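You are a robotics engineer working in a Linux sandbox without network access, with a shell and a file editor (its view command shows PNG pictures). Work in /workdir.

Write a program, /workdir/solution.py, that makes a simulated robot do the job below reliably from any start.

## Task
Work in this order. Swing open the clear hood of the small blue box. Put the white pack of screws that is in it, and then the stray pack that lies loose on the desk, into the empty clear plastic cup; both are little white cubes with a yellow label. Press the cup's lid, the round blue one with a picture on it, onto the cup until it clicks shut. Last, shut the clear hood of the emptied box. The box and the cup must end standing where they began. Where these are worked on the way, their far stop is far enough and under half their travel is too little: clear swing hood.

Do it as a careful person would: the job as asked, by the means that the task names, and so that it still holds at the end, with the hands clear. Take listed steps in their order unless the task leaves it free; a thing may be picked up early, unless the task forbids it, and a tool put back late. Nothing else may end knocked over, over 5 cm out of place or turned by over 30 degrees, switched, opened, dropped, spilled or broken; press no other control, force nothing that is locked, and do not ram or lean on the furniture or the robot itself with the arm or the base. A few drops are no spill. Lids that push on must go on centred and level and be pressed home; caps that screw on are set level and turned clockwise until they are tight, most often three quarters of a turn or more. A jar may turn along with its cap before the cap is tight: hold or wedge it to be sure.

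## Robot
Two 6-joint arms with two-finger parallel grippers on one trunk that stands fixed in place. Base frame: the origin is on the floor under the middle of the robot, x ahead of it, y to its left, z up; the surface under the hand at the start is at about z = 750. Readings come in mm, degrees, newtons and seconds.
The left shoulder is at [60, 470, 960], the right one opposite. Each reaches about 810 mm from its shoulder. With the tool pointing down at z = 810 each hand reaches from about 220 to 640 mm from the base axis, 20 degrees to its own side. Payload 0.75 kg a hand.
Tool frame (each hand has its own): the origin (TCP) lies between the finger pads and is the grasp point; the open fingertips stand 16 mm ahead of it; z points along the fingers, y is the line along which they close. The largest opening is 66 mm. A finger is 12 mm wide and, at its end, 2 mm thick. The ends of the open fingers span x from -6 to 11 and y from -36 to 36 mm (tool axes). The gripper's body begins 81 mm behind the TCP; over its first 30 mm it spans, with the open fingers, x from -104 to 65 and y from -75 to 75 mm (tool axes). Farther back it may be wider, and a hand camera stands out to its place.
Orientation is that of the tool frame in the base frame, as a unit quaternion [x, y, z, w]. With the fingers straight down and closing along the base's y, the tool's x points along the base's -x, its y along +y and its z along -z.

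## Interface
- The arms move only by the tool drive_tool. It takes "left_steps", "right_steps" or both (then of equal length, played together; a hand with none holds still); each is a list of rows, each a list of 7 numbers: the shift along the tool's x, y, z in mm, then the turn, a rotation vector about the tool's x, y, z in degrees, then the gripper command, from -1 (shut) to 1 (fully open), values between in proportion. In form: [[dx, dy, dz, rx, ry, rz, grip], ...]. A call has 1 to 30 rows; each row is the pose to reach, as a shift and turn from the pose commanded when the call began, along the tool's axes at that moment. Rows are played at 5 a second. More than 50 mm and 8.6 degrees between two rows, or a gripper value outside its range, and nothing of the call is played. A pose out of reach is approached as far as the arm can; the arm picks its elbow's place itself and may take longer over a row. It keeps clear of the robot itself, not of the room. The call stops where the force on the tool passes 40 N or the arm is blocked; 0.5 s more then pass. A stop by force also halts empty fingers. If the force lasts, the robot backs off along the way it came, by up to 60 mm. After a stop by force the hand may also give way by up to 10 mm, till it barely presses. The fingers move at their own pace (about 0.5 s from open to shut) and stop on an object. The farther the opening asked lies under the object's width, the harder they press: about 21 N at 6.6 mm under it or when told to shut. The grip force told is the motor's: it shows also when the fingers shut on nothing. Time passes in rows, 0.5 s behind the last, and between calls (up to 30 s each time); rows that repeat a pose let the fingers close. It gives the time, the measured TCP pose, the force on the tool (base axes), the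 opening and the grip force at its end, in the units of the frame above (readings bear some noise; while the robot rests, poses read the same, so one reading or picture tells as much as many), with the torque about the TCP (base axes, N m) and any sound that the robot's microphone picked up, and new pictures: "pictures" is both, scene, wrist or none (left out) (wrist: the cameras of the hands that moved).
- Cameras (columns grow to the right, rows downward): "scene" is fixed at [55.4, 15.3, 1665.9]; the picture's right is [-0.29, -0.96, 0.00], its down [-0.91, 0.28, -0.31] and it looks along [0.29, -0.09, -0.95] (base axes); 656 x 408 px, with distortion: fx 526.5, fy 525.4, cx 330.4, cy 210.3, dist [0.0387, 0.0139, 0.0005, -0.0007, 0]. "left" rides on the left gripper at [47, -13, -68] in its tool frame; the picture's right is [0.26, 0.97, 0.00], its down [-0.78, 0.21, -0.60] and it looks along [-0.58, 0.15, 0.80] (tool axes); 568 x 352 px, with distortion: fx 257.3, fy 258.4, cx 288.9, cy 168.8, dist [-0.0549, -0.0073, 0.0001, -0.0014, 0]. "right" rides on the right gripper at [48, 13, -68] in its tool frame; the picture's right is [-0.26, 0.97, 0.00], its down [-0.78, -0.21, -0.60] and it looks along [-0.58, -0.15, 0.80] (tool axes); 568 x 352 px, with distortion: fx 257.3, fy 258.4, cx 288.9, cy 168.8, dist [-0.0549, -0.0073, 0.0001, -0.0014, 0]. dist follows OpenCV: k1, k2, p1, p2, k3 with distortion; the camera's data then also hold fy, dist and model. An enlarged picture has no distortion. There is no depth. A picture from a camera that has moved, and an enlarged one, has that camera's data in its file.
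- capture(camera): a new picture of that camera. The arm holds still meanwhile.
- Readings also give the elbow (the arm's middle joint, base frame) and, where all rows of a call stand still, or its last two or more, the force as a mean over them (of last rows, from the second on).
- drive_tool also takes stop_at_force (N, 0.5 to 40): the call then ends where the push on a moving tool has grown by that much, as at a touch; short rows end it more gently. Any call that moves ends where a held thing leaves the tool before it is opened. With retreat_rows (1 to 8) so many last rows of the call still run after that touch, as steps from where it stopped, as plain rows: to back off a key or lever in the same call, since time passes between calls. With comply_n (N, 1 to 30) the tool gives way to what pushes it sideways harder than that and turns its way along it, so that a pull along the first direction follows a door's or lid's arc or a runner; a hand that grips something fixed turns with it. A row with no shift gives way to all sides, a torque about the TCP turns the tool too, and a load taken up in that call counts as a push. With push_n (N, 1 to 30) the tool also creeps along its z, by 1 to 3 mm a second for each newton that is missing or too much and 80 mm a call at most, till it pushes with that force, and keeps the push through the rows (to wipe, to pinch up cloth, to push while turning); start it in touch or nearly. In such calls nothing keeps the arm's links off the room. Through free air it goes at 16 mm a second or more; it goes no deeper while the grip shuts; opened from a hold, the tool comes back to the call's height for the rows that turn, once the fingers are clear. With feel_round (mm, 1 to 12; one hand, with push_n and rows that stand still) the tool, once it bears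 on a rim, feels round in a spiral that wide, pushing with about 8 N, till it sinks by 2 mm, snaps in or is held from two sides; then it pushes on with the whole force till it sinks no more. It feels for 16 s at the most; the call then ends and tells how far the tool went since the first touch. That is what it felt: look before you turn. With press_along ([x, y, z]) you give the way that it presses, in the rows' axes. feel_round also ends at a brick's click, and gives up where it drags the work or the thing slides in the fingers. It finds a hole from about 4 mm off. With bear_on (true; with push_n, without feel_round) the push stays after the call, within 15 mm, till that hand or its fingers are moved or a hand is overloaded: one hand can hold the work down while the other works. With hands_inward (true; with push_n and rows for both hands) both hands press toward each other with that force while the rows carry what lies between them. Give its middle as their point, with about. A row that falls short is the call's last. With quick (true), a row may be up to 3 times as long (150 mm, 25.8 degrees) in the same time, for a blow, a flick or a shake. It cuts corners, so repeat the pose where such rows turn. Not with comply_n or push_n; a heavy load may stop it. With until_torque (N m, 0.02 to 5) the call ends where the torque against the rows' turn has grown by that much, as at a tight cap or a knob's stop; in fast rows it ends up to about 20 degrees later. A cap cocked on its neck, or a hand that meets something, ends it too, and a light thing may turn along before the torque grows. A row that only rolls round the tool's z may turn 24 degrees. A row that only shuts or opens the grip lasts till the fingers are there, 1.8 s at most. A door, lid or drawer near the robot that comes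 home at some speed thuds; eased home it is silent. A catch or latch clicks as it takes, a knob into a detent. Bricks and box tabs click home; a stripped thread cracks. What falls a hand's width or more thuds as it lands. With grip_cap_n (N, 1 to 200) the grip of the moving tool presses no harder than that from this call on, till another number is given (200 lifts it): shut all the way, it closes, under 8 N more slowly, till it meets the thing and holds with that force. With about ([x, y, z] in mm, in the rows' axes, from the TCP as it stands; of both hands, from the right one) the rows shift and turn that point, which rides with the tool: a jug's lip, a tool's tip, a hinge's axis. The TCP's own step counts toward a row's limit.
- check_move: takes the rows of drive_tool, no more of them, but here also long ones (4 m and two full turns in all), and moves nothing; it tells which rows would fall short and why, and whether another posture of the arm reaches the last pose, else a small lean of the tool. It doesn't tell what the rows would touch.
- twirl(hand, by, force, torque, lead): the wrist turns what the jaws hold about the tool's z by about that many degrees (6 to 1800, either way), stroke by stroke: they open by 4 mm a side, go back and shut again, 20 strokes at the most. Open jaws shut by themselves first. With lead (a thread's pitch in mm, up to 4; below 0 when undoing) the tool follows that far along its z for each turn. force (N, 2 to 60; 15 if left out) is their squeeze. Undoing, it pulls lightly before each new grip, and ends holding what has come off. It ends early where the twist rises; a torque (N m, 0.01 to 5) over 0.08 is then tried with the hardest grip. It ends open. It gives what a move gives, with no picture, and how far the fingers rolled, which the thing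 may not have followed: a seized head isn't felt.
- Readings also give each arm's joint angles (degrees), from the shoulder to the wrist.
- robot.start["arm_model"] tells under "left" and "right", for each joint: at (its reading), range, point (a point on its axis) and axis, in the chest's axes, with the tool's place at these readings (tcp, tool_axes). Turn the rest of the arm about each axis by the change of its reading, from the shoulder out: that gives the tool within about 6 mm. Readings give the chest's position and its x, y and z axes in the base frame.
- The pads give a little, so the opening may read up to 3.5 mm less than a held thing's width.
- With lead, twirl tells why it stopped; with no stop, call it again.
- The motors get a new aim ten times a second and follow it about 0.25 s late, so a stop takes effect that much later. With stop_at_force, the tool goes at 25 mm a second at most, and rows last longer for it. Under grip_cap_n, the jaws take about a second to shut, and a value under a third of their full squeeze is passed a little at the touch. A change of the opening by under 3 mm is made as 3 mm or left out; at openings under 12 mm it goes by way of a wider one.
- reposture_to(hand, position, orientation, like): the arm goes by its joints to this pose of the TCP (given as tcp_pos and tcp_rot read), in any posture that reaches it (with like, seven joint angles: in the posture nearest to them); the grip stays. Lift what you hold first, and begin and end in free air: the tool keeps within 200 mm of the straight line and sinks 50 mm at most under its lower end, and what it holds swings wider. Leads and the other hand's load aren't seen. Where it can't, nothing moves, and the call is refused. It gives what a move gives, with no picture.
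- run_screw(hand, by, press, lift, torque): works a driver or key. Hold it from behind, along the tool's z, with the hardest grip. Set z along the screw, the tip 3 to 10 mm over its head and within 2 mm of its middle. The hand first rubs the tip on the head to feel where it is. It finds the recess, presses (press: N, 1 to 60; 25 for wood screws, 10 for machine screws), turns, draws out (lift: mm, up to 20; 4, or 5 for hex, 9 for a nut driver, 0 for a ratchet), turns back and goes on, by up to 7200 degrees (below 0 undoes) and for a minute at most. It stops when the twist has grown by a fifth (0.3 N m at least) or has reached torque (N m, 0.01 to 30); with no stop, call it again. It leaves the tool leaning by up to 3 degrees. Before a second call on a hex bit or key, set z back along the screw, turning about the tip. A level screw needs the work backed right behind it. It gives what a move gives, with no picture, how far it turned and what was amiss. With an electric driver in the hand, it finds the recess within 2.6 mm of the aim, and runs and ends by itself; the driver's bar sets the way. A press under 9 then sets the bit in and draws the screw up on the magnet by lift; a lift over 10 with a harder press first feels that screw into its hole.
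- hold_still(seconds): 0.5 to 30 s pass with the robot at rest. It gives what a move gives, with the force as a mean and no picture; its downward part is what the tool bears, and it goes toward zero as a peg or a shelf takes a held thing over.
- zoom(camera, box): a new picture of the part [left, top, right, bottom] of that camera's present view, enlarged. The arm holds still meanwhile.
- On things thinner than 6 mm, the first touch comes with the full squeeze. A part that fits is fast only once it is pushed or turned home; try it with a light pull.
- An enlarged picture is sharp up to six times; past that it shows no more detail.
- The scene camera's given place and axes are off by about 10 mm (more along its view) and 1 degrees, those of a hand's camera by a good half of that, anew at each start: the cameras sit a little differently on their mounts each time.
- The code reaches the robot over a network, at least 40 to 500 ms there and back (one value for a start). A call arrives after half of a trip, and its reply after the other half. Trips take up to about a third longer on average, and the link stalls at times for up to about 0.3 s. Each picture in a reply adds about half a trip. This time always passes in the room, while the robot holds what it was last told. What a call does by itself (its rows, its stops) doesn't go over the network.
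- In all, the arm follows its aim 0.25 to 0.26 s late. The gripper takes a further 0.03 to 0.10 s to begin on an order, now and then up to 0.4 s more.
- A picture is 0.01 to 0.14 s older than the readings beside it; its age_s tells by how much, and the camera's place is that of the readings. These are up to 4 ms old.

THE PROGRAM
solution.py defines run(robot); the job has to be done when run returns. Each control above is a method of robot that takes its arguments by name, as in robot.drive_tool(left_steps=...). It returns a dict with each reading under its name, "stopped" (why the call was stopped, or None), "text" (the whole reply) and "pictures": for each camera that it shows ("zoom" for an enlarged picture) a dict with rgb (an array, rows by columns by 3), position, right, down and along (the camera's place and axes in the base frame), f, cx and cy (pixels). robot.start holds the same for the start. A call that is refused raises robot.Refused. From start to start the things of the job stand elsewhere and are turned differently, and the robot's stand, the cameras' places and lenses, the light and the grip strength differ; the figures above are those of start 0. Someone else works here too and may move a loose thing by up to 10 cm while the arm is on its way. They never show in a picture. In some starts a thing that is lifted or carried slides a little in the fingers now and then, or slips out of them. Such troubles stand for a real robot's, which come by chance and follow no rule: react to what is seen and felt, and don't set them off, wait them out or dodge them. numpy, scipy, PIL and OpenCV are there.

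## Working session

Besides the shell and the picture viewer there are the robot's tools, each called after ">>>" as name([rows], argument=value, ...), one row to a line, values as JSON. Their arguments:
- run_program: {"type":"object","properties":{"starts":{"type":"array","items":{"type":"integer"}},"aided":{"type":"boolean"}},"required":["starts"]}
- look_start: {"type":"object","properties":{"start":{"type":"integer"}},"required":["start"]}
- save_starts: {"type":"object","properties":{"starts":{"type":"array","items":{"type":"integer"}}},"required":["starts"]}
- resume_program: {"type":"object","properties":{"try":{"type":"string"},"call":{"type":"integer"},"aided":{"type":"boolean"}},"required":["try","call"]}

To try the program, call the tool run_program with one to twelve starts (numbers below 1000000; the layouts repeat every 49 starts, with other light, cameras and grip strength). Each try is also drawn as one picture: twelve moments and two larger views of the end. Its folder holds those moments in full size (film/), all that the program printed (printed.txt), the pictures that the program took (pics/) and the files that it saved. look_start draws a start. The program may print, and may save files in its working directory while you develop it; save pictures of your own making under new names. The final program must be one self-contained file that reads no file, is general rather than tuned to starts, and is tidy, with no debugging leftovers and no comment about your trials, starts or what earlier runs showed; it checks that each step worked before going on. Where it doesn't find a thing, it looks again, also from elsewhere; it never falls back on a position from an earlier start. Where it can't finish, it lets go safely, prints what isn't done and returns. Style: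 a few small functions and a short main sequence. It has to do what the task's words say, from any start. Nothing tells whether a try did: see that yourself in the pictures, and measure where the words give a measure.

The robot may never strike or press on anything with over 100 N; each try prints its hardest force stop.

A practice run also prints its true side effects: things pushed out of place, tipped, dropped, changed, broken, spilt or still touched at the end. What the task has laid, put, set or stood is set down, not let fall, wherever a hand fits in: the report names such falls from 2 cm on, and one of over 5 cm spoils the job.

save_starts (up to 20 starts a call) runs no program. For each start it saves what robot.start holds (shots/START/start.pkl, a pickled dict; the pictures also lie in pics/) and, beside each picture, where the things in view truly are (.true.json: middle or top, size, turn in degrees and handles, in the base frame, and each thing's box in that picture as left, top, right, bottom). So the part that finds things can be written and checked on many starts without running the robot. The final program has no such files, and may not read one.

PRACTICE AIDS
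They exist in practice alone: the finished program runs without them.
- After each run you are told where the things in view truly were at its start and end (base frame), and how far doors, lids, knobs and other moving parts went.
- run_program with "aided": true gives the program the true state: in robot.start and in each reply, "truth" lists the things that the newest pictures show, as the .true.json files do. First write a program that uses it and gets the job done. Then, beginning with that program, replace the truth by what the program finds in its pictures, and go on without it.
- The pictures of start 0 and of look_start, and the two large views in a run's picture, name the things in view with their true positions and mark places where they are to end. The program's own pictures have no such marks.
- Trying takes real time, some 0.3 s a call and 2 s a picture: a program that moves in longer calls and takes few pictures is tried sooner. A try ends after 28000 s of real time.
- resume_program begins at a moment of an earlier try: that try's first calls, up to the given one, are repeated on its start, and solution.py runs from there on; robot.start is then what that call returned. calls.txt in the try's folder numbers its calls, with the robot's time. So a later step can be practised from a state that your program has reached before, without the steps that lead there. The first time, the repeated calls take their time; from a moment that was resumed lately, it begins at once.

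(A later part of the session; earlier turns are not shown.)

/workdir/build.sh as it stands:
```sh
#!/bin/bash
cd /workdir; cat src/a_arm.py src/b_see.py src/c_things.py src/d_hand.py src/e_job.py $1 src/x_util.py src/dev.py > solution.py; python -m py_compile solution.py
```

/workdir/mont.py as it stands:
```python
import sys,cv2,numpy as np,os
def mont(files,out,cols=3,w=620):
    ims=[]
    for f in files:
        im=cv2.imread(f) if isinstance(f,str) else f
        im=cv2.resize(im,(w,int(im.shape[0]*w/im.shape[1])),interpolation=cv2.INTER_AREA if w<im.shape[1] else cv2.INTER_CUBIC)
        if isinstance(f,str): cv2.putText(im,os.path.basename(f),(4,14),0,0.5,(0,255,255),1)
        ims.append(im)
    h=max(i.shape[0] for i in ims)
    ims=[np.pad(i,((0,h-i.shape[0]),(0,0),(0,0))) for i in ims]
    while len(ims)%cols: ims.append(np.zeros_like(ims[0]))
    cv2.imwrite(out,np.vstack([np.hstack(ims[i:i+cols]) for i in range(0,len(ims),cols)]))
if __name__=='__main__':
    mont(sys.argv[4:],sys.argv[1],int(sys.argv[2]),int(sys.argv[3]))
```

View /workdir/v/a.png

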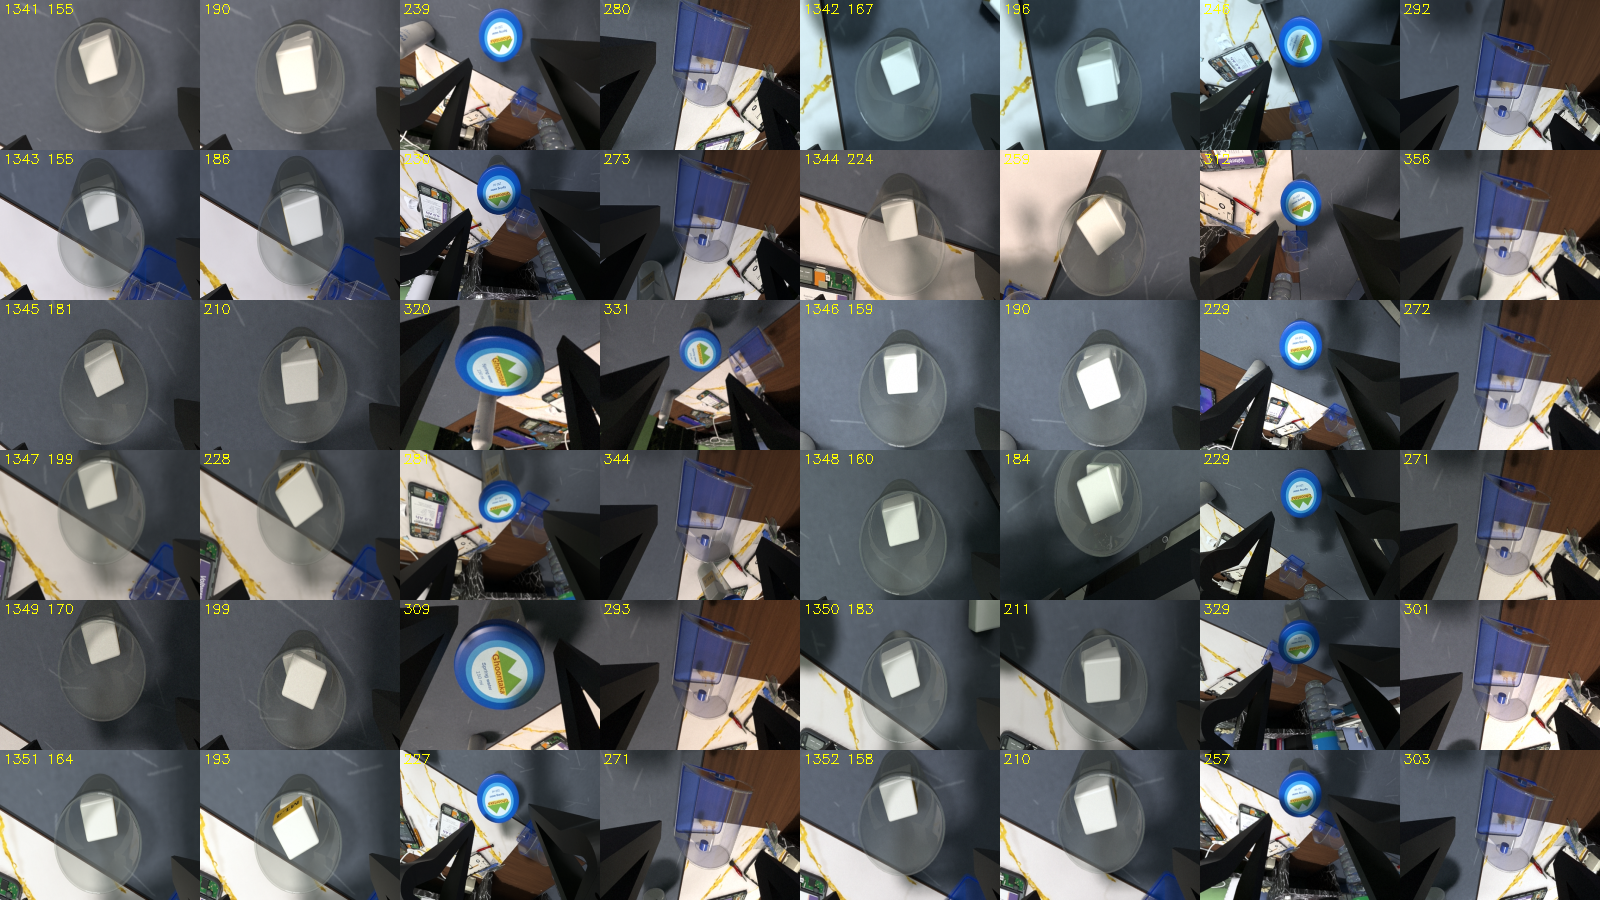

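>>> run_program(starts=[1353,1354,1355,1356,1357,1358,1359,1360,1361,1362,1363,1364])

```text
start 1353: the program ran to its end; ended at 806 s after 423 calls; force stops 3, the hardest at 40 N; side effects: none; picture: runs/066_start1353/film.png
truly, at the start (base frame, mm): clear swing hood middle [518.0, 25.0, 803.0], turned to -0.0 degrees (shut 0.0, open 72.0); sealed pack of screws middle [517.0, 25.0, 765.0], turned -90.0 degrees; clear water cup middle [457.0, -217.0, 795.0], turned -51.0 degrees; sealed pack of screws middle [355.0, -293.0, 761.0], turned 66.0 degrees; blue cup lid middle [480.0, -300.0, 863.0], turned -90.0 degrees; white talc bottle middle [480.0, -300.0, 803.0], turned -90.0 degrees; warmer switch middle [537.0, 664.0, 783.0], slid to -0.0 (shut 0.0, open 16.0); screen warmer middle [620.0, 730.0, 785.0], turned -90.0 degrees; loudspeaker module middle [584.0, -218.0, 755.0], turned -87.0 degrees; used tissue wad middle [646.0, -251.0, 753.0]; short side strap middle [572.0, -509.0, 757.0]; white phone battery middle [633.0, -196.0, 755.0], turned -87.0 degrees; green main board middle [666.0, -350.0, 755.0], turned 112.0 degrees; opened grey phone middle [647.0, -195.0, 753.0], turned -87.0 degrees; black head mount plate middle [574.0, -544.0, 758.0], turned -86.0 degrees; blue opening pick middle [579.0, 886.0, 750.0], turned -100.0 degrees
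truly, at the end (base frame, mm): clear swing hood middle [522.0, 40.0, 803.0], turned to -0.0 degrees (shut 0.0, open 72.0); clear water cup middle [453.0, -216.0, 795.0], turned -49.0 degrees; blue bottle cap middle [588.0, 229.0, 1061.0], turned -50.0 degrees; white talc bottle cap middle [480.0, -300.0, 855.0], turned -90.0 degrees; black head mount plate middle [574.0, -544.0, 758.0], turned -86.0 degrees; short side strap middle [572.0, -509.0, 757.0]; large water bottle middle [588.0, 229.0, 907.0], turned -50.0 degrees; white talc bottle middle [480.0, -300.0, 803.0], turned -90.0 degrees; warmer switch middle [537.0, 664.0, 783.0], slid to -0.0 (shut 0.0, open 16.0); black head strap middle [618.0, -546.0, 759.0]
truly, parts that move: clear swing hood turns from 0 (shut) to 72 (open) degrees: -0 at the start, -0 to 72 on the way, -0 at the end; warmer switch slides from 0 (shut) to 16 (open) mm: -0 at the start, -0 to -0 on the way, -0 at the end; watch bracelet end turns from 0 (shut) to 100 (open) degrees: -0 at the start, -0 to -0 on the way, -0 at the end
Trouble: the left arm was stopped: stopped in row 2 (left hand): the force on the tool passed its limit at 40 N (the readings are from after the stop); the commanded pose is now the measured one
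Trouble: the left arm was stopped: stopped in row 8 (left hand): the force on the tool passed its limit at 40 N (the readings are from after the stop); the commanded pose is now the measured one
Trouble: the left arm was stopped: stopped in row 7 (left hand): the force on the tool passed its limit at 40 N (the readings are from after the stop); the commanded pose is now the measured one
Done.

start 1354: the program ran to its end; ended at 549 s after 295 calls; force stops 0; side effects: none; picture: runs/066_start1354/film.png
truly, at the start (base frame, mm): clear swing hood middle [468.0, 125.0, 803.0], turned to -0.0 degrees (shut 0.0, open 72.0); sealed pack of screws middle [467.0, 125.0, 765.0], turned -90.0 degrees; clear water cup middle [349.0, 125.0, 795.0], turned -4.0 degrees; sealed pack of screws middle [282.0, -34.0, 761.0], turned -102.0 degrees; blue bottle cap middle [538.0, 329.0, 1061.0], turned -50.0 degrees; blue cup lid middle [430.0, -200.0, 863.0], turned -90.0 degrees; white talc bottle middle [430.0, -200.0, 803.0], turned -90.0 degrees; large water bottle middle [538.0, 329.0, 907.0], turned -50.0 degrees; loudspeaker module middle [534.0, -118.0, 755.0], turned -87.0 degrees; blue swing-hood box middle [479.0, 125.0, 772.0], turned -90.0 degrees; white phone battery middle [583.0, -96.0, 755.0], turned -87.0 degrees; opened grey phone middle [597.0, -95.0, 753.0], turned -87.0 degrees; red precision screwdriver middle [609.0, 4.0, 754.0], turned -131.0 degrees; used tissue wad middle [596.0, -151.0, 753.0]; black main board middle [646.0, -92.0, 755.0], turned -87.0 degrees; green main board middle [616.0, -250.0, 755.0], turned 112.0 degrees
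truly, at the end (base frame, mm): clear swing hood middle [463.0, 127.0, 803.0], turned to -0.0 degrees (shut 0.0, open 72.0); sealed pack of screws middle [349.0, 127.0, 780.0], turned 149.0 degrees; clear water cup middle [348.0, 126.0, 795.0], turned -6.0 degrees; sealed pack of screws middle [349.0, 128.0, 802.0], turned -143.0 degrees; blue bottle cap middle [538.0, 329.0, 1061.0], turned -50.0 degrees; large water bottle middle [538.0, 329.0, 907.0], turned -50.0 degrees; blue cup lid middle [348.0, 126.0, 840.0], turned -59.0 degrees; black head mount plate middle [524.0, -445.0, 758.0], turned -86.0 degrees; light blue taped cable middle [536.0, -603.0, 713.0]; short side strap middle [522.0, -409.0, 757.0]; black head strap middle [568.0, -447.0, 759.0]
truly, parts that move: clear swing hood turns from 0 (shut) to 72 (open) degrees: -0 at the start, -0 to 72 on the way, -0 at the end; watch bracelet end turns from 0 (shut) to 100 (open) degrees: -0 at the start, -0 to -0 on the way, -0 at the end
Done.

start 1355: the program ran to its end; ended at 522 s after 250 calls; force stops 0; side effects: none; picture: runs/066_start1355/film.png
truly, at the start (base frame, mm): clear swing hood middle [468.0, 125.0, 803.0], turned to -0.0 degrees (shut 0.0, open 72.0); sealed pack of screws middle [467.0, 125.0, 765.0], turned -90.0 degrees; clear water cup middle [316.0, -211.0, 795.0], turned -62.0 degrees; sealed pack of screws middle [445.0, -295.0, 761.0], turned 64.0 degrees; blue cup lid middle [430.0, -200.0, 863.0], turned -90.0 degrees; white talc bottle middle [430.0, -200.0, 803.0], turned -90.0 degrees; blue swing-hood box middle [479.0, 125.0, 772.0], turned -90.0 degrees; large water bottle middle [538.0, 329.0, 907.0], turned -50.0 degrees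; short side strap middle [522.0, -409.0, 757.0]; loudspeaker module middle [534.0, -118.0, 755.0], turned -87.0 degrees; black head mount plate middle [524.0, -445.0, 758.0], turned -86.0 degrees; red precision screwdriver middle [609.0, 4.0, 754.0], turned -131.0 degrees
truly, at the end (base frame, mm): clear swing hood middle [474.0, 117.0, 803.0], turned to -0.0 degrees (shut 0.0, open 72.0); clear water cup middle [317.0, -209.0, 795.0], turned -67.0 degrees; large water bottle middle [538.0, 329.0, 907.0], turned -50.0 degrees; black head mount plate middle [524.0, -445.0, 758.0], turned -86.0 degrees; short side strap middle [522.0, -409.0, 757.0]; light blue taped cable middle [536.0, -603.0, 713.0]; black head strap middle [568.0, -447.0, 759.0]; blue cup lid middle [317.0, -209.0, 840.0], turned -75.0 degrees
truly, parts that move: clear swing hood turns from 0 (shut) to 72 (open) degrees: -0 at the start, -0 to 72 on the way, -0 at the end; watch bracelet end turns from 0 (shut) to 100 (open) degrees: -0 at the start, -0 to -0 on the way, -0 at the end
Done.

start 1356: the program ran to its end; ended at 519 s after 281 calls; force stops 0; side effects: none; picture: runs/066_start1356/film.png
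truly, at the start (base frame, mm): clear swing hood middle [518.0, 125.0, 803.0], turned to -0.0 degrees (shut 0.0, open 72.0); sealed pack of screws middle [517.0, 125.0, 765.0], turned -90.0 degrees; clear water cup middle [407.0, 31.0, 795.0], turned -165.0 degrees; sealed pack of screws middle [317.0, -154.0, 761.0], turned 102.0 degrees; blue cup lid middle [480.0, -200.0, 863.0], turned -90.0 degrees; white talc bottle middle [480.0, -200.0, 803.0], turned -90.0 degrees; blue bottle cap middle [588.0, 329.0, 1061.0], turned -50.0 degrees; blue swing-hood box middle [529.0, 125.0, 772.0], turned -90.0 degrees; large water bottle middle [588.0, 329.0, 907.0], turned -50.0 degrees; loudspeaker module middle [584.0, -118.0, 755.0], turned -87.0 degrees
truly, at the end (base frame, mm): clear swing hood middle [513.0, 126.0, 803.0], turned to -0.0 degrees (shut 0.0, open 72.0); sealed pack of screws middle [409.0, 31.0, 780.0], turned -122.0 degrees; clear water cup middle [409.0, 30.0, 795.0], turned -160.0 degrees; blue bottle cap middle [588.0, 329.0, 1061.0], turned -50.0 degrees; large water bottle middle [588.0, 329.0, 907.0], turned -50.0 degrees; black head mount plate middle [574.0, -445.0, 758.0], turned -86.0 degrees; light blue taped cable middle [586.0, -603.0, 713.0]; short side strap middle [572.0, -409.0, 757.0]
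truly, parts that move: clear swing hood turns from 0 (shut) to 72 (open) degrees: -0 at the start, -0 to 72 on the way, -0 at the end; watch bracelet end turns from 0 (shut) to 100 (open) degrees: -0 at the start, -0 to -0 on the way, -0 at the end
Done.

start 1357: the program ran to its end; ended at 451 s after 240 calls; force stops 0; side effects: none; picture: runs/066_start1357/film.png
truly, at the start (base frame, mm): clear swing hood middle [418.0, 125.0, 803.0], turned to -0.0 degrees (shut 0.0, open 72.0); sealed pack of screws middle [417.0, 125.0, 765.0], turned -90.0 degrees; clear water cup middle [377.0, -60.0, 795.0], turned 95.0 degrees; sealed pack of screws middle [241.0, -306.0, 761.0], turned 141.0 degrees; blue cup lid middle [380.0, -200.0, 863.0], turned -90.0 degrees; white talc bottle middle [380.0, -200.0, 803.0], turned -90.0 degrees; blue bottle cap middle [488.0, 329.0, 1061.0], turned -50.0 degrees; loudspeaker module middle [484.0, -118.0, 755.0], turned -87.0 degrees; blue swing-hood box middle [429.0, 125.0, 772.0], turned -90.0 degrees; large water bottle middle [488.0, 329.0, 907.0], turned -50.0 degrees; white phone battery middle [533.0, -96.0, 755.0], turned -87.0 degrees; used tissue wad middle [546.0, -151.0, 753.0]; opened grey phone middle [547.0, -95.0, 753.0], turned -87.0 degrees; green main board middle [566.0, -250.0, 755.0], turned 112.0 degrees; red precision screwdriver middle [559.0, 4.0, 754.0], turned -131.0 degrees; black main board middle [597.0, -92.0, 755.0], turned -87.0 degrees
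truly, at the end (base frame, mm): clear swing hood middle [423.0, 123.0, 803.0], turned to 0.0 degrees (shut 0.0, open 72.0); clear water cup middle [378.0, -61.0, 795.0], turned 93.0 degrees; blue bottle cap middle [488.0, 329.0, 1061.0], turned -50.0 degrees; large water bottle middle [488.0, 329.0, 907.0], turned -50.0 degrees; black head mount plate middle [474.0, -444.0, 758.0], turned -86.0 degrees; light blue taped cable middle [486.0, -603.0, 713.0]; short side strap middle [472.0, -409.0, 757.0]; black head strap middle [518.0, -446.0, 759.0]
truly, parts that move: clear swing hood turns from 0 (shut) to 72 (open) degrees: -0 at the start, -0 to 72 on the way, 0 at the end; watch bracelet end turns from 0 (shut) to 100 (open) degrees: -0 at the start, -0 to -0 on the way, -0 at the end
Done.

start 1358: the program ran to its end; ended at 564 s after 280 calls; force stops 0; side effects: none; picture: runs/066_start1358/film.png
truly, at the start (base frame, mm): clear swing hood middle [468.0, 25.0, 803.0], turned to -0.0 degrees (shut 0.0, open 72.0); sealed pack of screws middle [467.0, 25.0, 765.0], turned -90.0 degrees; clear water cup middle [440.0, -211.0, 795.0], turned -7.0 degrees; sealed pack of screws middle [329.0, -297.0, 761.0], turned 155.0 degrees; blue cup lid middle [430.0, -300.0, 863.0], turned -90.0 degrees; white talc bottle middle [430.0, -300.0, 803.0], turned -90.0 degrees; blue bottle cap middle [538.0, 229.0, 1061.0], turned -50.0 degrees; large water bottle middle [538.0, 229.0, 907.0], turned -50.0 degrees; blue swing-hood box middle [479.0, 25.0, 772.0], turned -90.0 degrees; loudspeaker module middle [534.0, -218.0, 755.0], turned -87.0 degrees; white phone battery middle [583.0, -196.0, 755.0], turned -87.0 degrees; used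 tissue wad middle [596.0, -251.0, 753.0]; opened grey phone middle [597.0, -195.0, 753.0], turned -87.0 degrees
truly, at the end (base frame, mm): clear swing hood middle [464.0, 26.0, 803.0], turned to 0.0 degrees (shut 0.0, open 72.0); black head mount plate middle [524.0, -545.0, 758.0], turned -86.0 degrees; short side strap middle [522.0, -509.0, 757.0]; white talc bottle cap middle [430.0, -300.0, 855.0], turned -90.0 degrees; large water bottle middle [538.0, 229.0, 907.0], turned -50.0 degrees; black head strap middle [568.0, -547.0, 759.0]; white talc bottle middle [430.0, -300.0, 803.0], turned -90.0 degrees; light blue taped cable middle [536.0, -703.0, 713.0]
truly, parts that move: clear swing hood turns from 0 (shut) to 72 (open) degrees: -0 at the start, -0 to 72 on the way, 0 at the end; watch bracelet end turns from 0 (shut) to 100 (open) degrees: -0 at the start, -0 to -0 on the way, -0 at the end
Trouble: the stray is not where it was
Done.

start 1359: the program ran to its end; ended at 590 s after 286 calls; force stops 0; side effects: none; picture: runs/066_start1359/film.png
truly, at the start (base frame, mm): clear swing hood middle [518.0, 75.0, 803.0], turned to -0.0 degrees (shut 0.0, open 72.0); sealed pack of screws middle [517.0, 75.0, 765.0], turned -90.0 degrees; clear water cup middle [404.0, -4.0, 795.0], turned 136.0 degrees; sealed pack of screws middle [393.0, -276.0, 761.0], turned 57.0 degrees; blue cup lid middle [480.0, -250.0, 863.0], turned -90.0 degrees; white talc bottle middle [480.0, -250.0, 803.0], turned -90.0 degrees; blue bottle cap middle [588.0, 279.0, 1061.0], turned -50.0 degrees; large water bottle middle [588.0, 279.0, 907.0], turned -50.0 degrees; blue swing-hood box middle [529.0, 75.0, 772.0], turned -90.0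 degrees; loudspeaker module middle [584.0, -168.0, 755.0], turned -87.0 degrees; used tissue wad middle [646.0, -201.0, 753.0]; white phone battery middle [633.0, -146.0, 755.0], turned -87.0 degrees; opened grey phone middle [647.0, -145.0, 753.0], turned -87.0 degrees; green main board middle [666.0, -300.0, 755.0], turned 112.0 degrees; short side strap middle [572.0, -459.0, 757.0]; black main board middle [696.0, -142.0, 755.0], turned -87.0 degrees
truly, at the end (base frame, mm): clear swing hood middle [516.0, 76.0, 803.0], turned to -0.0 degrees (shut 0.0, open 72.0); sealed pack of screws middle [399.0, -4.0, 780.0], turned 134.0 degrees; clear water cup middle [400.0, -4.0, 795.0], turned 135.0 degrees; blue bottle cap middle [588.0, 279.0, 1061.0], turned -50.0 degrees; large water bottle middle [588.0, 279.0, 907.0], turned -50.0 degrees; black head mount plate middle [574.0, -495.0, 758.0], turned -86.0 degrees; short side strap middle [572.0, -459.0, 757.0]; white talc bottle cap middle [480.0, -250.0, 855.0], turned -90.0 degrees; black head strap middle [618.0, -497.0, 759.0]
truly, parts that move: clear swing hood turns from 0 (shut) to 72 (open) degrees: -0 at the start, -0 to 72 on the way, -0 at the end; watch bracelet end turns from 0 (shut) to 100 (open) degrees: -0 at the start, -0 to -0 on the way, -0 at the end
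Done.

start 1360: the program ran to its end; ended at 521 s after 285 calls; force stops 0; side effects: none; picture: runs/066_start1360/film.png
truly, at the start (base frame, mm): clear swing hood middle [518.0, 75.0, 803.0], turned to -0.0 degrees (shut 0.0, open 72.0); sealed pack of screws middle [517.0, 75.0, 765.0], turned -90.0 degrees; clear water cup middle [551.0, -303.0, 795.0], turned -74.0 degrees; sealed pack of screws middle [423.0, -248.0, 761.0], turned 44.0 degrees; blue cup lid middle [480.0, -250.0, 863.0], turned -90.0 degrees; blue swing-hood box middle [529.0, 75.0, 772.0], turned -90.0 degrees; white talc bottle middle [480.0, -250.0, 803.0], turned -90.0 degrees; large water bottle middle [588.0, 279.0, 907.0], turned -50.0 degrees; red precision screwdriver middle [659.0, -46.0, 754.0], turned -131.0 degrees; loudspeaker module middle [584.0, -168.0, 755.0], turned -87.0 degrees; white phone battery middle [633.0, -146.0, 755.0], turned -87.0 degrees; opened grey phone middle [647.0, -145.0, 753.0], turned -87.0 degrees; steel wristwatch middle [782.0, 62.0, 899.0], turned -62.0 degrees
truly, at the end (base frame, mm): clear swing hood middle [518.0, 78.0, 803.0], turned to -0.0 degrees (shut 0.0, open 72.0); sealed pack of screws middle [552.0, -302.0, 781.0], turned 153.0 degrees; clear water cup middle [551.0, -302.0, 795.0], turned -66.0 degrees; sealed pack of screws middle [553.0, -301.0, 803.0], turned 142.0 degrees; large water bottle middle [588.0, 279.0, 907.0], turned -50.0 degrees; short side strap middle [572.0, -459.0, 757.0]; white talc bottle cap middle [480.0, -250.0, 855.0], turned -90.0 degrees; blue cup lid middle [551.0, -302.0, 840.0], turned -150.0 degrees; light blue taped cable middle [586.0, -653.0, 713.0]
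truly, parts that move: clear swing hood turns from 0 (shut) to 72 (open) degrees: -0 at the start, -0 to 72 on the way, -0 at the end; watch bracelet end turns from 0 (shut) to 100 (open) degrees: -0 at the start, -0 to -0 on the way, -0 at the end; grey phone power key slides from 0 (shut) to 1 (open) mm: -0 at the start, -0 to -0 on the way, -0 at the end
Done.

start 1361: the program ran to its end; ended at 658 s after 367 calls; force stops 0; side effects: none; picture: runs/066_start1361/film.png
truly, at the start (base frame, mm): clear swing hood middle [518.0, 125.0, 803.0], turned to -0.0 degrees (shut 0.0, open 72.0); sealed pack of screws middle [517.0, 125.0, 765.0], turned -90.0 degrees; clear water cup middle [398.0, 132.0, 795.0], turned -132.0 degrees; sealed pack of screws middle [434.0, -133.0, 761.0], turned 80.0 degrees; blue cup lid middle [480.0, -200.0, 863.0], turned -90.0 degrees; blue bottle cap middle [588.0, 329.0, 1061.0], turned -50.0 degrees; white talc bottle middle [480.0, -200.0, 803.0], turned -90.0 degrees; large water bottle middle [588.0, 329.0, 907.0], turned -50.0 degrees; blue swing-hood box middle [529.0, 125.0, 772.0], turned -90.0 degrees; loudspeaker module middle [584.0, -118.0, 755.0], turned -87.0 degrees
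truly, at the end (base frame, mm): clear swing hood middle [515.0, 128.0, 803.0], turned to -0.0 degrees (shut 0.0, open 72.0); sealed pack of screws middle [394.0, 129.0, 780.0], turned -118.0 degrees; clear water cup middle [394.0, 130.0, 795.0], turned -132.0 degrees; sealed pack of screws middle [395.0, 128.0, 802.0], turned 38.0 degrees; large water bottle middle [588.0, 329.0, 907.0], turned -50.0 degrees; blue cup lid middle [394.0, 130.0, 840.0], turned -52.0 degrees; black head mount plate middle [574.0, -445.0, 758.0], turned -86.0 degrees
truly, parts that move: clear swing hood turns from 0 (shut) to 72 (open) degrees: -0 at the start, -0 to 72 on the way, -0 at the end; watch bracelet end turns from 0 (shut) to 100 (open) degrees: -0 at the start, -0 to -0 on the way, -0 at the end
Trouble: the cup is not under the lid
Done.

start 1362: the program ran to its end; ended at 547 s after 299 calls; force stops 0; side effects: none; picture: runs/066_start1362/film.png
truly, at the start (base frame, mm): clear swing hood middle [468.0, 125.0, 803.0], turned to -0.0 degrees (shut 0.0, open 72.0); sealed pack of screws middle [467.0, 125.0, 765.0], turned -90.0 degrees; clear water cup middle [308.0, 59.0, 795.0], turned 45.0 degrees; sealed pack of screws middle [217.0, -288.0, 761.0], turned 121.0 degrees; blue cup lid middle [430.0, -200.0, 863.0], turned -90.0 degrees; blue bottle cap middle [538.0, 329.0, 1061.0], turned -50.0 degrees; white talc bottle middle [430.0, -200.0, 803.0], turned -90.0 degrees; large water bottle middle [538.0, 329.0, 907.0], turned -50.0 degrees; blue swing-hood box middle [479.0, 125.0, 772.0], turned -90.0 degrees; loudspeaker module middle [534.0, -118.0, 755.0], turned -87.0 degrees; white phone battery middle [583.0, -96.0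, 755.0], turned -87.0 degrees; used tissue wad middle [596.0, -151.0, 753.0]; opened grey phone middle [597.0, -95.0, 753.0], turned -87.0 degrees; steel wristwatch middle [732.0, 112.0, 899.0], turned -62.0 degrees; red precision screwdriver middle [609.0, 4.0, 754.0], turned -131.0 degrees; green main board middle [616.0, -250.0, 755.0], turned 112.0 degrees
truly, at the end (base frame, mm): clear swing hood middle [465.0, 127.0, 803.0], turned to -0.0 degrees (shut 0.0, open 72.0); sealed pack of screws middle [298.0, 57.0, 780.0], turned 150.0 degrees; clear water cup middle [298.0, 56.0, 795.0], turned 47.0 degrees; blue bottle cap middle [538.0, 329.0, 1061.0], turned -50.0 degrees; large water bottle middle [538.0, 329.0, 907.0], turned -50.0 degrees; black head mount plate middle [524.0, -445.0, 758.0], turned -86.0 degrees; short side strap middle [522.0, -409.0, 757.0]; light blue taped cable middle [536.0, -603.0, 713.0]; black head strap middle [568.0, -447.0, 759.0]; blue cup lid middle [298.0, 56.0, 840.0], turned -67.0 degrees
truly, parts that move: clear swing hood turns from 0 (shut) to 72 (open) degrees: -0 at the start, -0 to 72 on the way, -0 at the end; watch bracelet end turns from 0 (shut) to 100 (open) degrees: -0 at the start, -0 to -0 on the way, -0 at the end
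Done.

start 1363: the program ran to its end; ended at 668 s after 293 calls; force stops 0; side effects: none; picture: runs/066_start1363/film.png
truly, at the start (base frame, mm): clear swing hood middle [418.0, 75.0, 803.0], turned to -0.0 degrees (shut 0.0, open 72.0); sealed pack of screws middle [417.0, 75.0, 765.0], turned -90.0 degrees; clear water cup middle [289.0, -51.0, 795.0], turned -67.0 degrees; sealed pack of screws middle [244.0, -349.0, 761.0], turned 110.0 degrees; blue cup lid middle [380.0, -250.0, 863.0], turned -90.0 degrees; white talc bottle middle [380.0, -250.0, 803.0], turned -90.0 degrees; large water bottle middle [488.0, 279.0, 907.0], turned -50.0 degrees; blue swing-hood box middle [429.0, 75.0, 772.0], turned -90.0 degrees; green main board middle [566.0, -300.0, 755.0], turned 112.0 degrees; loudspeaker module middle [484.0, -168.0, 755.0], turned -87.0 degrees; used tissue wad middle [546.0, -201.0, 753.0]; short side strap middle [472.0, -459.0, 757.0]; white phone battery middle [533.0, -146.0, 755.0], turned -87.0 degrees; opened black phone middle [609.0, -283.0, 753.0], turned 112.0 degrees; black phone battery middle [619.0, -279.0, 755.0], turned 112.0 degrees; blue film strip middle [609.0, -338.0, 750.0], turned -90.0 degrees
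truly, at the end (base frame, mm): clear swing hood middle [418.0, 74.0, 803.0], turned to -0.0 degrees (shut 0.0, open 72.0); clear water cup middle [290.0, -50.0, 795.0], turned -67.0 degrees; blue bottle cap middle [488.0, 279.0, 1061.0], turned -50.0 degrees; large water bottle middle [488.0, 279.0, 907.0], turned -50.0 degrees; black head mount plate middle [474.0, -495.0, 758.0], turned -86.0 degrees; short side strap middle [472.0, -459.0, 757.0]; black head strap middle [518.0, -497.0, 759.0]; light blue taped cable middle [486.0, -653.0, 713.0]; white talc bottle cap middle [380.0, -250.0, 855.0], turned -90.0 degrees; white talc bottle middle [380.0, -250.0, 803.0], turned -90.0 degrees
truly, parts that move: clear swing hood turns from 0 (shut) to 72 (open) degrees: -0 at the start, -0 to 72 on the way, -0 at the end; watch bracelet end turns from 0 (shut) to 100 (open) degrees: -0 at the start, -0 to -0 on the way, -0 at the end; warmer switch slides from 0 (shut) to 16 (open) mm: -0 at the start, -0 to -0 on the way, -0 at the end
Done.

start 1364: the program ran to its end; ended at 625 s after 317 calls; force stops 1, the hardest at 40 N; side effects: none; picture: runs/066_start1364/film.png
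truly, at the start (base frame, mm): clear swing hood middle [518.0, 125.0, 803.0], turned to -0.0 degrees (shut 0.0, open 72.0); sealed pack of screws middle [517.0, 125.0, 765.0], turned -90.0 degrees; clear water cup middle [341.0, 98.0, 795.0], turned 123.0 degrees; sealed pack of screws middle [396.0, -215.0, 761.0], turned -11.0 degrees; blue cup lid middle [480.0, -200.0, 863.0], turned -90.0 degrees; blue bottle cap middle [588.0, 329.0, 1061.0], turned -50.0 degrees; white talc bottle middle [480.0, -200.0, 803.0], turned -90.0 degrees; large water bottle middle [588.0, 329.0, 907.0], turned -50.0 degrees; blue swing-hood box middle [529.0, 125.0, 772.0], turned -90.0 degrees; loudspeaker module middle [584.0, -118.0, 755.0], turned -87.0 degrees; white phone battery middle [633.0, -96.0, 755.0], turned -87.0 degrees; used tissue wad middle [646.0, -151.0, 753.0]; opened grey phone middle [647.0, -95.0, 753.0], turned -87.0 degrees
truly, at the end (base frame, mm): clear swing hood middle [514.0, 129.0, 803.0], turned to -0.0 degrees (shut 0.0, open 72.0); sealed pack of screws middle [342.0, 96.0, 780.0], turned -122.0 degrees; clear water cup middle [343.0, 96.0, 795.0], turned 122.0 degrees; sealed pack of screws middle [341.0, 98.0, 802.0], turned 115.0 degrees; blue bottle cap middle [588.0, 329.0, 1061.0], turned -50.0 degrees; large water bottle middle [588.0, 329.0, 907.0], turned -50.0 degrees; blue cup lid middle [343.0, 96.0, 840.0], turned -52.0 degrees; black head mount plate middle [574.0, -445.0, 758.0], turned -86.0 degrees
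truly, parts that move: clear swing hood turns from 0 (shut) to 72 (open) degrees: -0 at the start, -0 to 72 on the way, -0 at the end; watch bracelet end turns from 0 (shut) to 100 (open) degrees: -0 at the start, -0 to -0 on the way, -0 at the end
Done.
```

```bash
cd /workdir; python ev.py 066; cat ev.py; ls runs/066_start1353; ls runs/066_start1353/pics | wc -l; grep -v "drive_tool$\|zoom$" runs/066_start1353/calls.txt | head -20; cat runs/066_start1353/printed.txt
```

```text
"""evidence sheet for unaided runs: python ev.py RUN [out]: per start: look into cup 1, 2, shut cup, shut box"""
import sys,glob,json,os,cv2,numpy as np
from mont import mont
ims=[]
for d in sorted(glob.glob('/workdir/runs/%s*'%sys.argv[1])):
    Z=sorted(glob.glob(d+'/pics/*_zoom.json')); N=[int(os.path.basename(z)[:-10]) for z in Z]; o=np.argsort(N); Z=[Z[i] for i in o]; N=sorted(N)
    Jn=[json.load(open(z)) for z in Z]; hand=[i for i,j in enumerate(Jn) if j['position'][2]<1300]
    pairs=[i for i in hand if i-1 in hand and N[i]==N[i-1]+1 and np.allclose(Jn[i]['position'],Jn[i-1]['position'],atol=1) and Jn[i]['position'][2]>940]
    pairs=[i for i in pairs if not any(0<N[k]-N[i]<6 for k in pairs)][-2:]
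    def islid(i):
        im=cv2.imread(Z[i][:-4]+'png').astype(float); b,g,r=im[...,0],im[...,1],im[...,2]
        return ((b>100)&(b>2.5*r)).mean()>.025 and ((g>1.15*r)&(g>1.6*b)&(g>90)).mean()>.002
    lid=next(([i] for i in hand[::-1] if islid(i)),[])
    box=[i for i in hand if abs(Jn[i]['along'][1]+.55)<.15 and abs(Jn[i]['along'][0]-.48)<.15 and abs(Jn[i]['along'][2]+.66)<.1][-1:]
    row=pairs+lid+box
    for k in range(4):
        im=cv2.resize(cv2.imread(Z[row[k]][:-4]+'png'),(200,150),interpolation=cv2.INTER_AREA) if k<len(row) else np.zeros((150,200,3),np.uint8)
        cv2.putText(im,(d.split('start')[1]+' ' if k==0 else '')+(str(N[row[k]]) if k<len(row) else ''),(3,13),0,.45,(0,255,255),1); ims.append(im)
mont(ims,sys.argv[2] if len(sys.argv)>2 else '/workdir/v/a.png',8,200)
calls.txt
film
film.png
pics
printed.txt
solution.py
220
7 14.5 s capture
224 415.0 s capture
271 500.3 s capture
315 589.4 s capture
422 805.6 s capture
Trouble: the left arm was stopped: stopped in row 2 (left hand): the force on the tool passed its limit at 40 N (the readings are from after the stop); the commanded pose is now the measured one
Trouble: the left arm was stopped: stopped in row 8 (left hand): the force on the tool passed its limit at 40 N (the readings are from after the stop); the commanded pose is now the measured one
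Trouble: the left arm was stopped: stopped in row 7 (left hand): the force on the tool passed its limit at 40 N (the readings are from after the stop); the commanded pose is now the measured one
Done.
```

View /workdir/v/a.png

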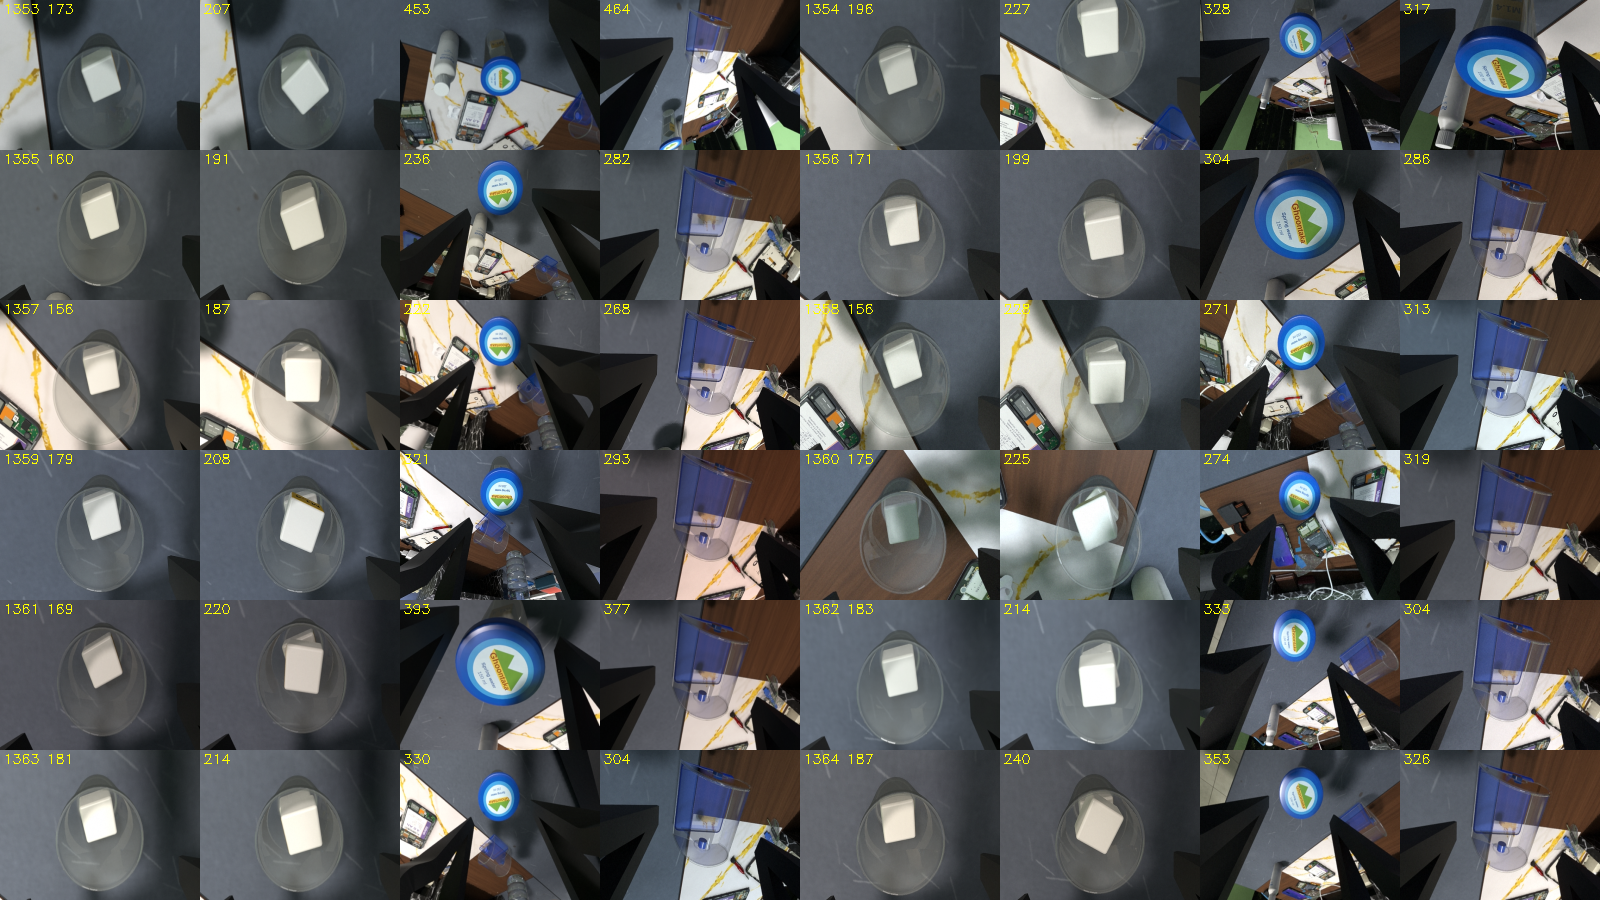

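```bash
cd /workdir && ./build.sh
```

```text
(no output)
```

>>> run_program(starts=[1353,1364], aided=true)

```text
start 1353: the program ran to its end; ended at 603 s after 328 calls; force stops 3, the hardest at 40 N; side effects: none; picture: runs/067_start1353/film.png
truly, at the start (base frame, mm): clear swing hood middle [518.0, 25.0, 803.0], turned to -0.0 degrees (shut 0.0, open 72.0); sealed pack of screws middle [517.0, 25.0, 765.0], turned -90.0 degrees; clear water cup middle [457.0, -217.0, 795.0], turned -51.0 degrees; sealed pack of screws middle [355.0, -293.0, 761.0], turned 66.0 degrees; blue cup lid middle [480.0, -300.0, 863.0], turned -90.0 degrees; white talc bottle middle [480.0, -300.0, 803.0], turned -90.0 degrees; warmer switch middle [537.0, 664.0, 783.0], slid to -0.0 (shut 0.0, open 16.0); screen warmer middle [620.0, 730.0, 785.0], turned -90.0 degrees; loudspeaker module middle [584.0, -218.0, 755.0], turned -87.0 degrees; used tissue wad middle [646.0, -251.0, 753.0]; short side strap middle [572.0, -509.0, 757.0]; white phone battery middle [633.0, -196.0, 755.0], turned -87.0 degrees; green main board middle [666.0, -350.0, 755.0], turned 112.0 degrees; opened grey phone middle [647.0, -195.0, 753.0], turned -87.0 degrees; black head mount plate middle [574.0, -544.0, 758.0], turned -86.0 degrees; blue opening pick middle [579.0, 886.0, 750.0], turned -100.0 degrees
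truly, at the end (base frame, mm): clear swing hood middle [526.0, 37.0, 803.0], turned to -0.0 degrees (shut 0.0, open 72.0); clear water cup middle [456.0, -224.0, 795.0], turned -44.0 degrees; blue bottle cap middle [588.0, 229.0, 1061.0], turned -50.0 degrees; white talc bottle cap middle [480.0, -300.0, 855.0], turned -90.0 degrees; black head mount plate middle [574.0, -544.0, 758.0], turned -86.0 degrees; short side strap middle [572.0, -509.0, 757.0]; large water bottle middle [588.0, 229.0, 907.0], turned -50.0 degrees; white talc bottle middle [480.0, -300.0, 803.0], turned -90.0 degrees; warmer switch middle [537.0, 664.0, 783.0], slid to -0.0 (shut 0.0, open 16.0); black head strap middle [618.0, -546.0, 759.0]
truly, parts that move: clear swing hood turns from 0 (shut) to 72 (open) degrees: -0 at the start, -0 to 72 on the way, -0 at the end; warmer switch slides from 0 (shut) to 16 (open) mm: -0 at the start, -0 to -0 on the way, -0 at the end; watch bracelet end turns from 0 (shut) to 100 (open) degrees: -0 at the start, -0 to -0 on the way, -0 at the end
Trouble: the left arm was stopped: stopped in row 12 (left hand): the force on the tool passed its limit at 40 N (the readings are from after the stop); the commanded pose is now the measured one
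Done.

start 1364: the program ran to its end; ended at 598 s after 304 calls; force stops 0; side effects: none; picture: runs/067_start1364/film.png
truly, at the start (base frame, mm): clear swing hood middle [518.0, 125.0, 803.0], turned to -0.0 degrees (shut 0.0, open 72.0); sealed pack of screws middle [517.0, 125.0, 765.0], turned -90.0 degrees; clear water cup middle [341.0, 98.0, 795.0], turned 123.0 degrees; sealed pack of screws middle [396.0, -215.0, 761.0], turned -11.0 degrees; blue cup lid middle [480.0, -200.0, 863.0], turned -90.0 degrees; blue bottle cap middle [588.0, 329.0, 1061.0], turned -50.0 degrees; white talc bottle middle [480.0, -200.0, 803.0], turned -90.0 degrees; large water bottle middle [588.0, 329.0, 907.0], turned -50.0 degrees; blue swing-hood box middle [529.0, 125.0, 772.0], turned -90.0 degrees; loudspeaker module middle [584.0, -118.0, 755.0], turned -87.0 degrees; white phone battery middle [633.0, -96.0, 755.0], turned -87.0 degrees; used tissue wad middle [646.0, -151.0, 753.0]; opened grey phone middle [647.0, -95.0, 753.0], turned -87.0 degrees
truly, at the end (base frame, mm): clear swing hood middle [516.0, 126.0, 803.0], turned to -0.0 degrees (shut 0.0, open 72.0); sealed pack of screws middle [344.0, 96.0, 780.0], turned -126.0 degrees; clear water cup middle [344.0, 95.0, 795.0], turned 119.0 degrees; sealed pack of screws middle [342.0, 96.0, 802.0], turned 58.0 degrees; blue bottle cap middle [588.0, 329.0, 1061.0], turned -50.0 degrees; large water bottle middle [588.0, 329.0, 907.0], turned -50.0 degrees; blue cup lid middle [344.0, 95.0, 840.0], turned -58.0 degrees; black head mount plate middle [574.0, -445.0, 758.0], turned -86.0 degrees
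truly, parts that move: clear swing hood turns from 0 (shut) to 72 (open) degrees: -0 at the start, -0 to 72 on the way, -0 at the end; watch bracelet end turns from 0 (shut) to 100 (open) degrees: -0 at the start, -0 to -0 on the way, -0 at the end
Done.
```

```bash
cd /workdir && md5sum solution.py bak/solution_065.py; grep -n "STOPPED\|TROUBLE" runs/067_start1353/log.txt | cut -c1-220
```

```text
2c6cf01c90d578d4e6003f1e162924f3  solution.py
1df320e135ab36e3633c0209e13aaa37  bak/solution_065.py
266:[232] STOPPED stopped in row 12 (left hand): the force on the tool passed its limit at 40 N (the readings are from after the stop); the commanded pose is now the measured one
267:[232] TROUBLE the left arm was stopped: stopped in row 12 (left hand): the force on the tool passed its limit at 40 N (the readings are from after the stop); the commanded pose is now the measured one [('hood', 17.8,
268:[233] STOPPED stopped in row 3 (left hand): the held thing left the tool; the commanded pose is now the measured one
309:[277] STOPPED stopped in row 2 (left hand): the force on the tool passed its limit at 40 N (the readings are from after the stop); the commanded pose is now the measured one
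328:[294] STOPPED stopped in row 2 (left hand): the force on the tool passed its limit at 40 N (the readings are from after the stop); the commanded pose is now the measured one
355:[318] STOPPED stopped in row 4 (left hand): the held thing left the tool; the commanded pose is now the measured one
```

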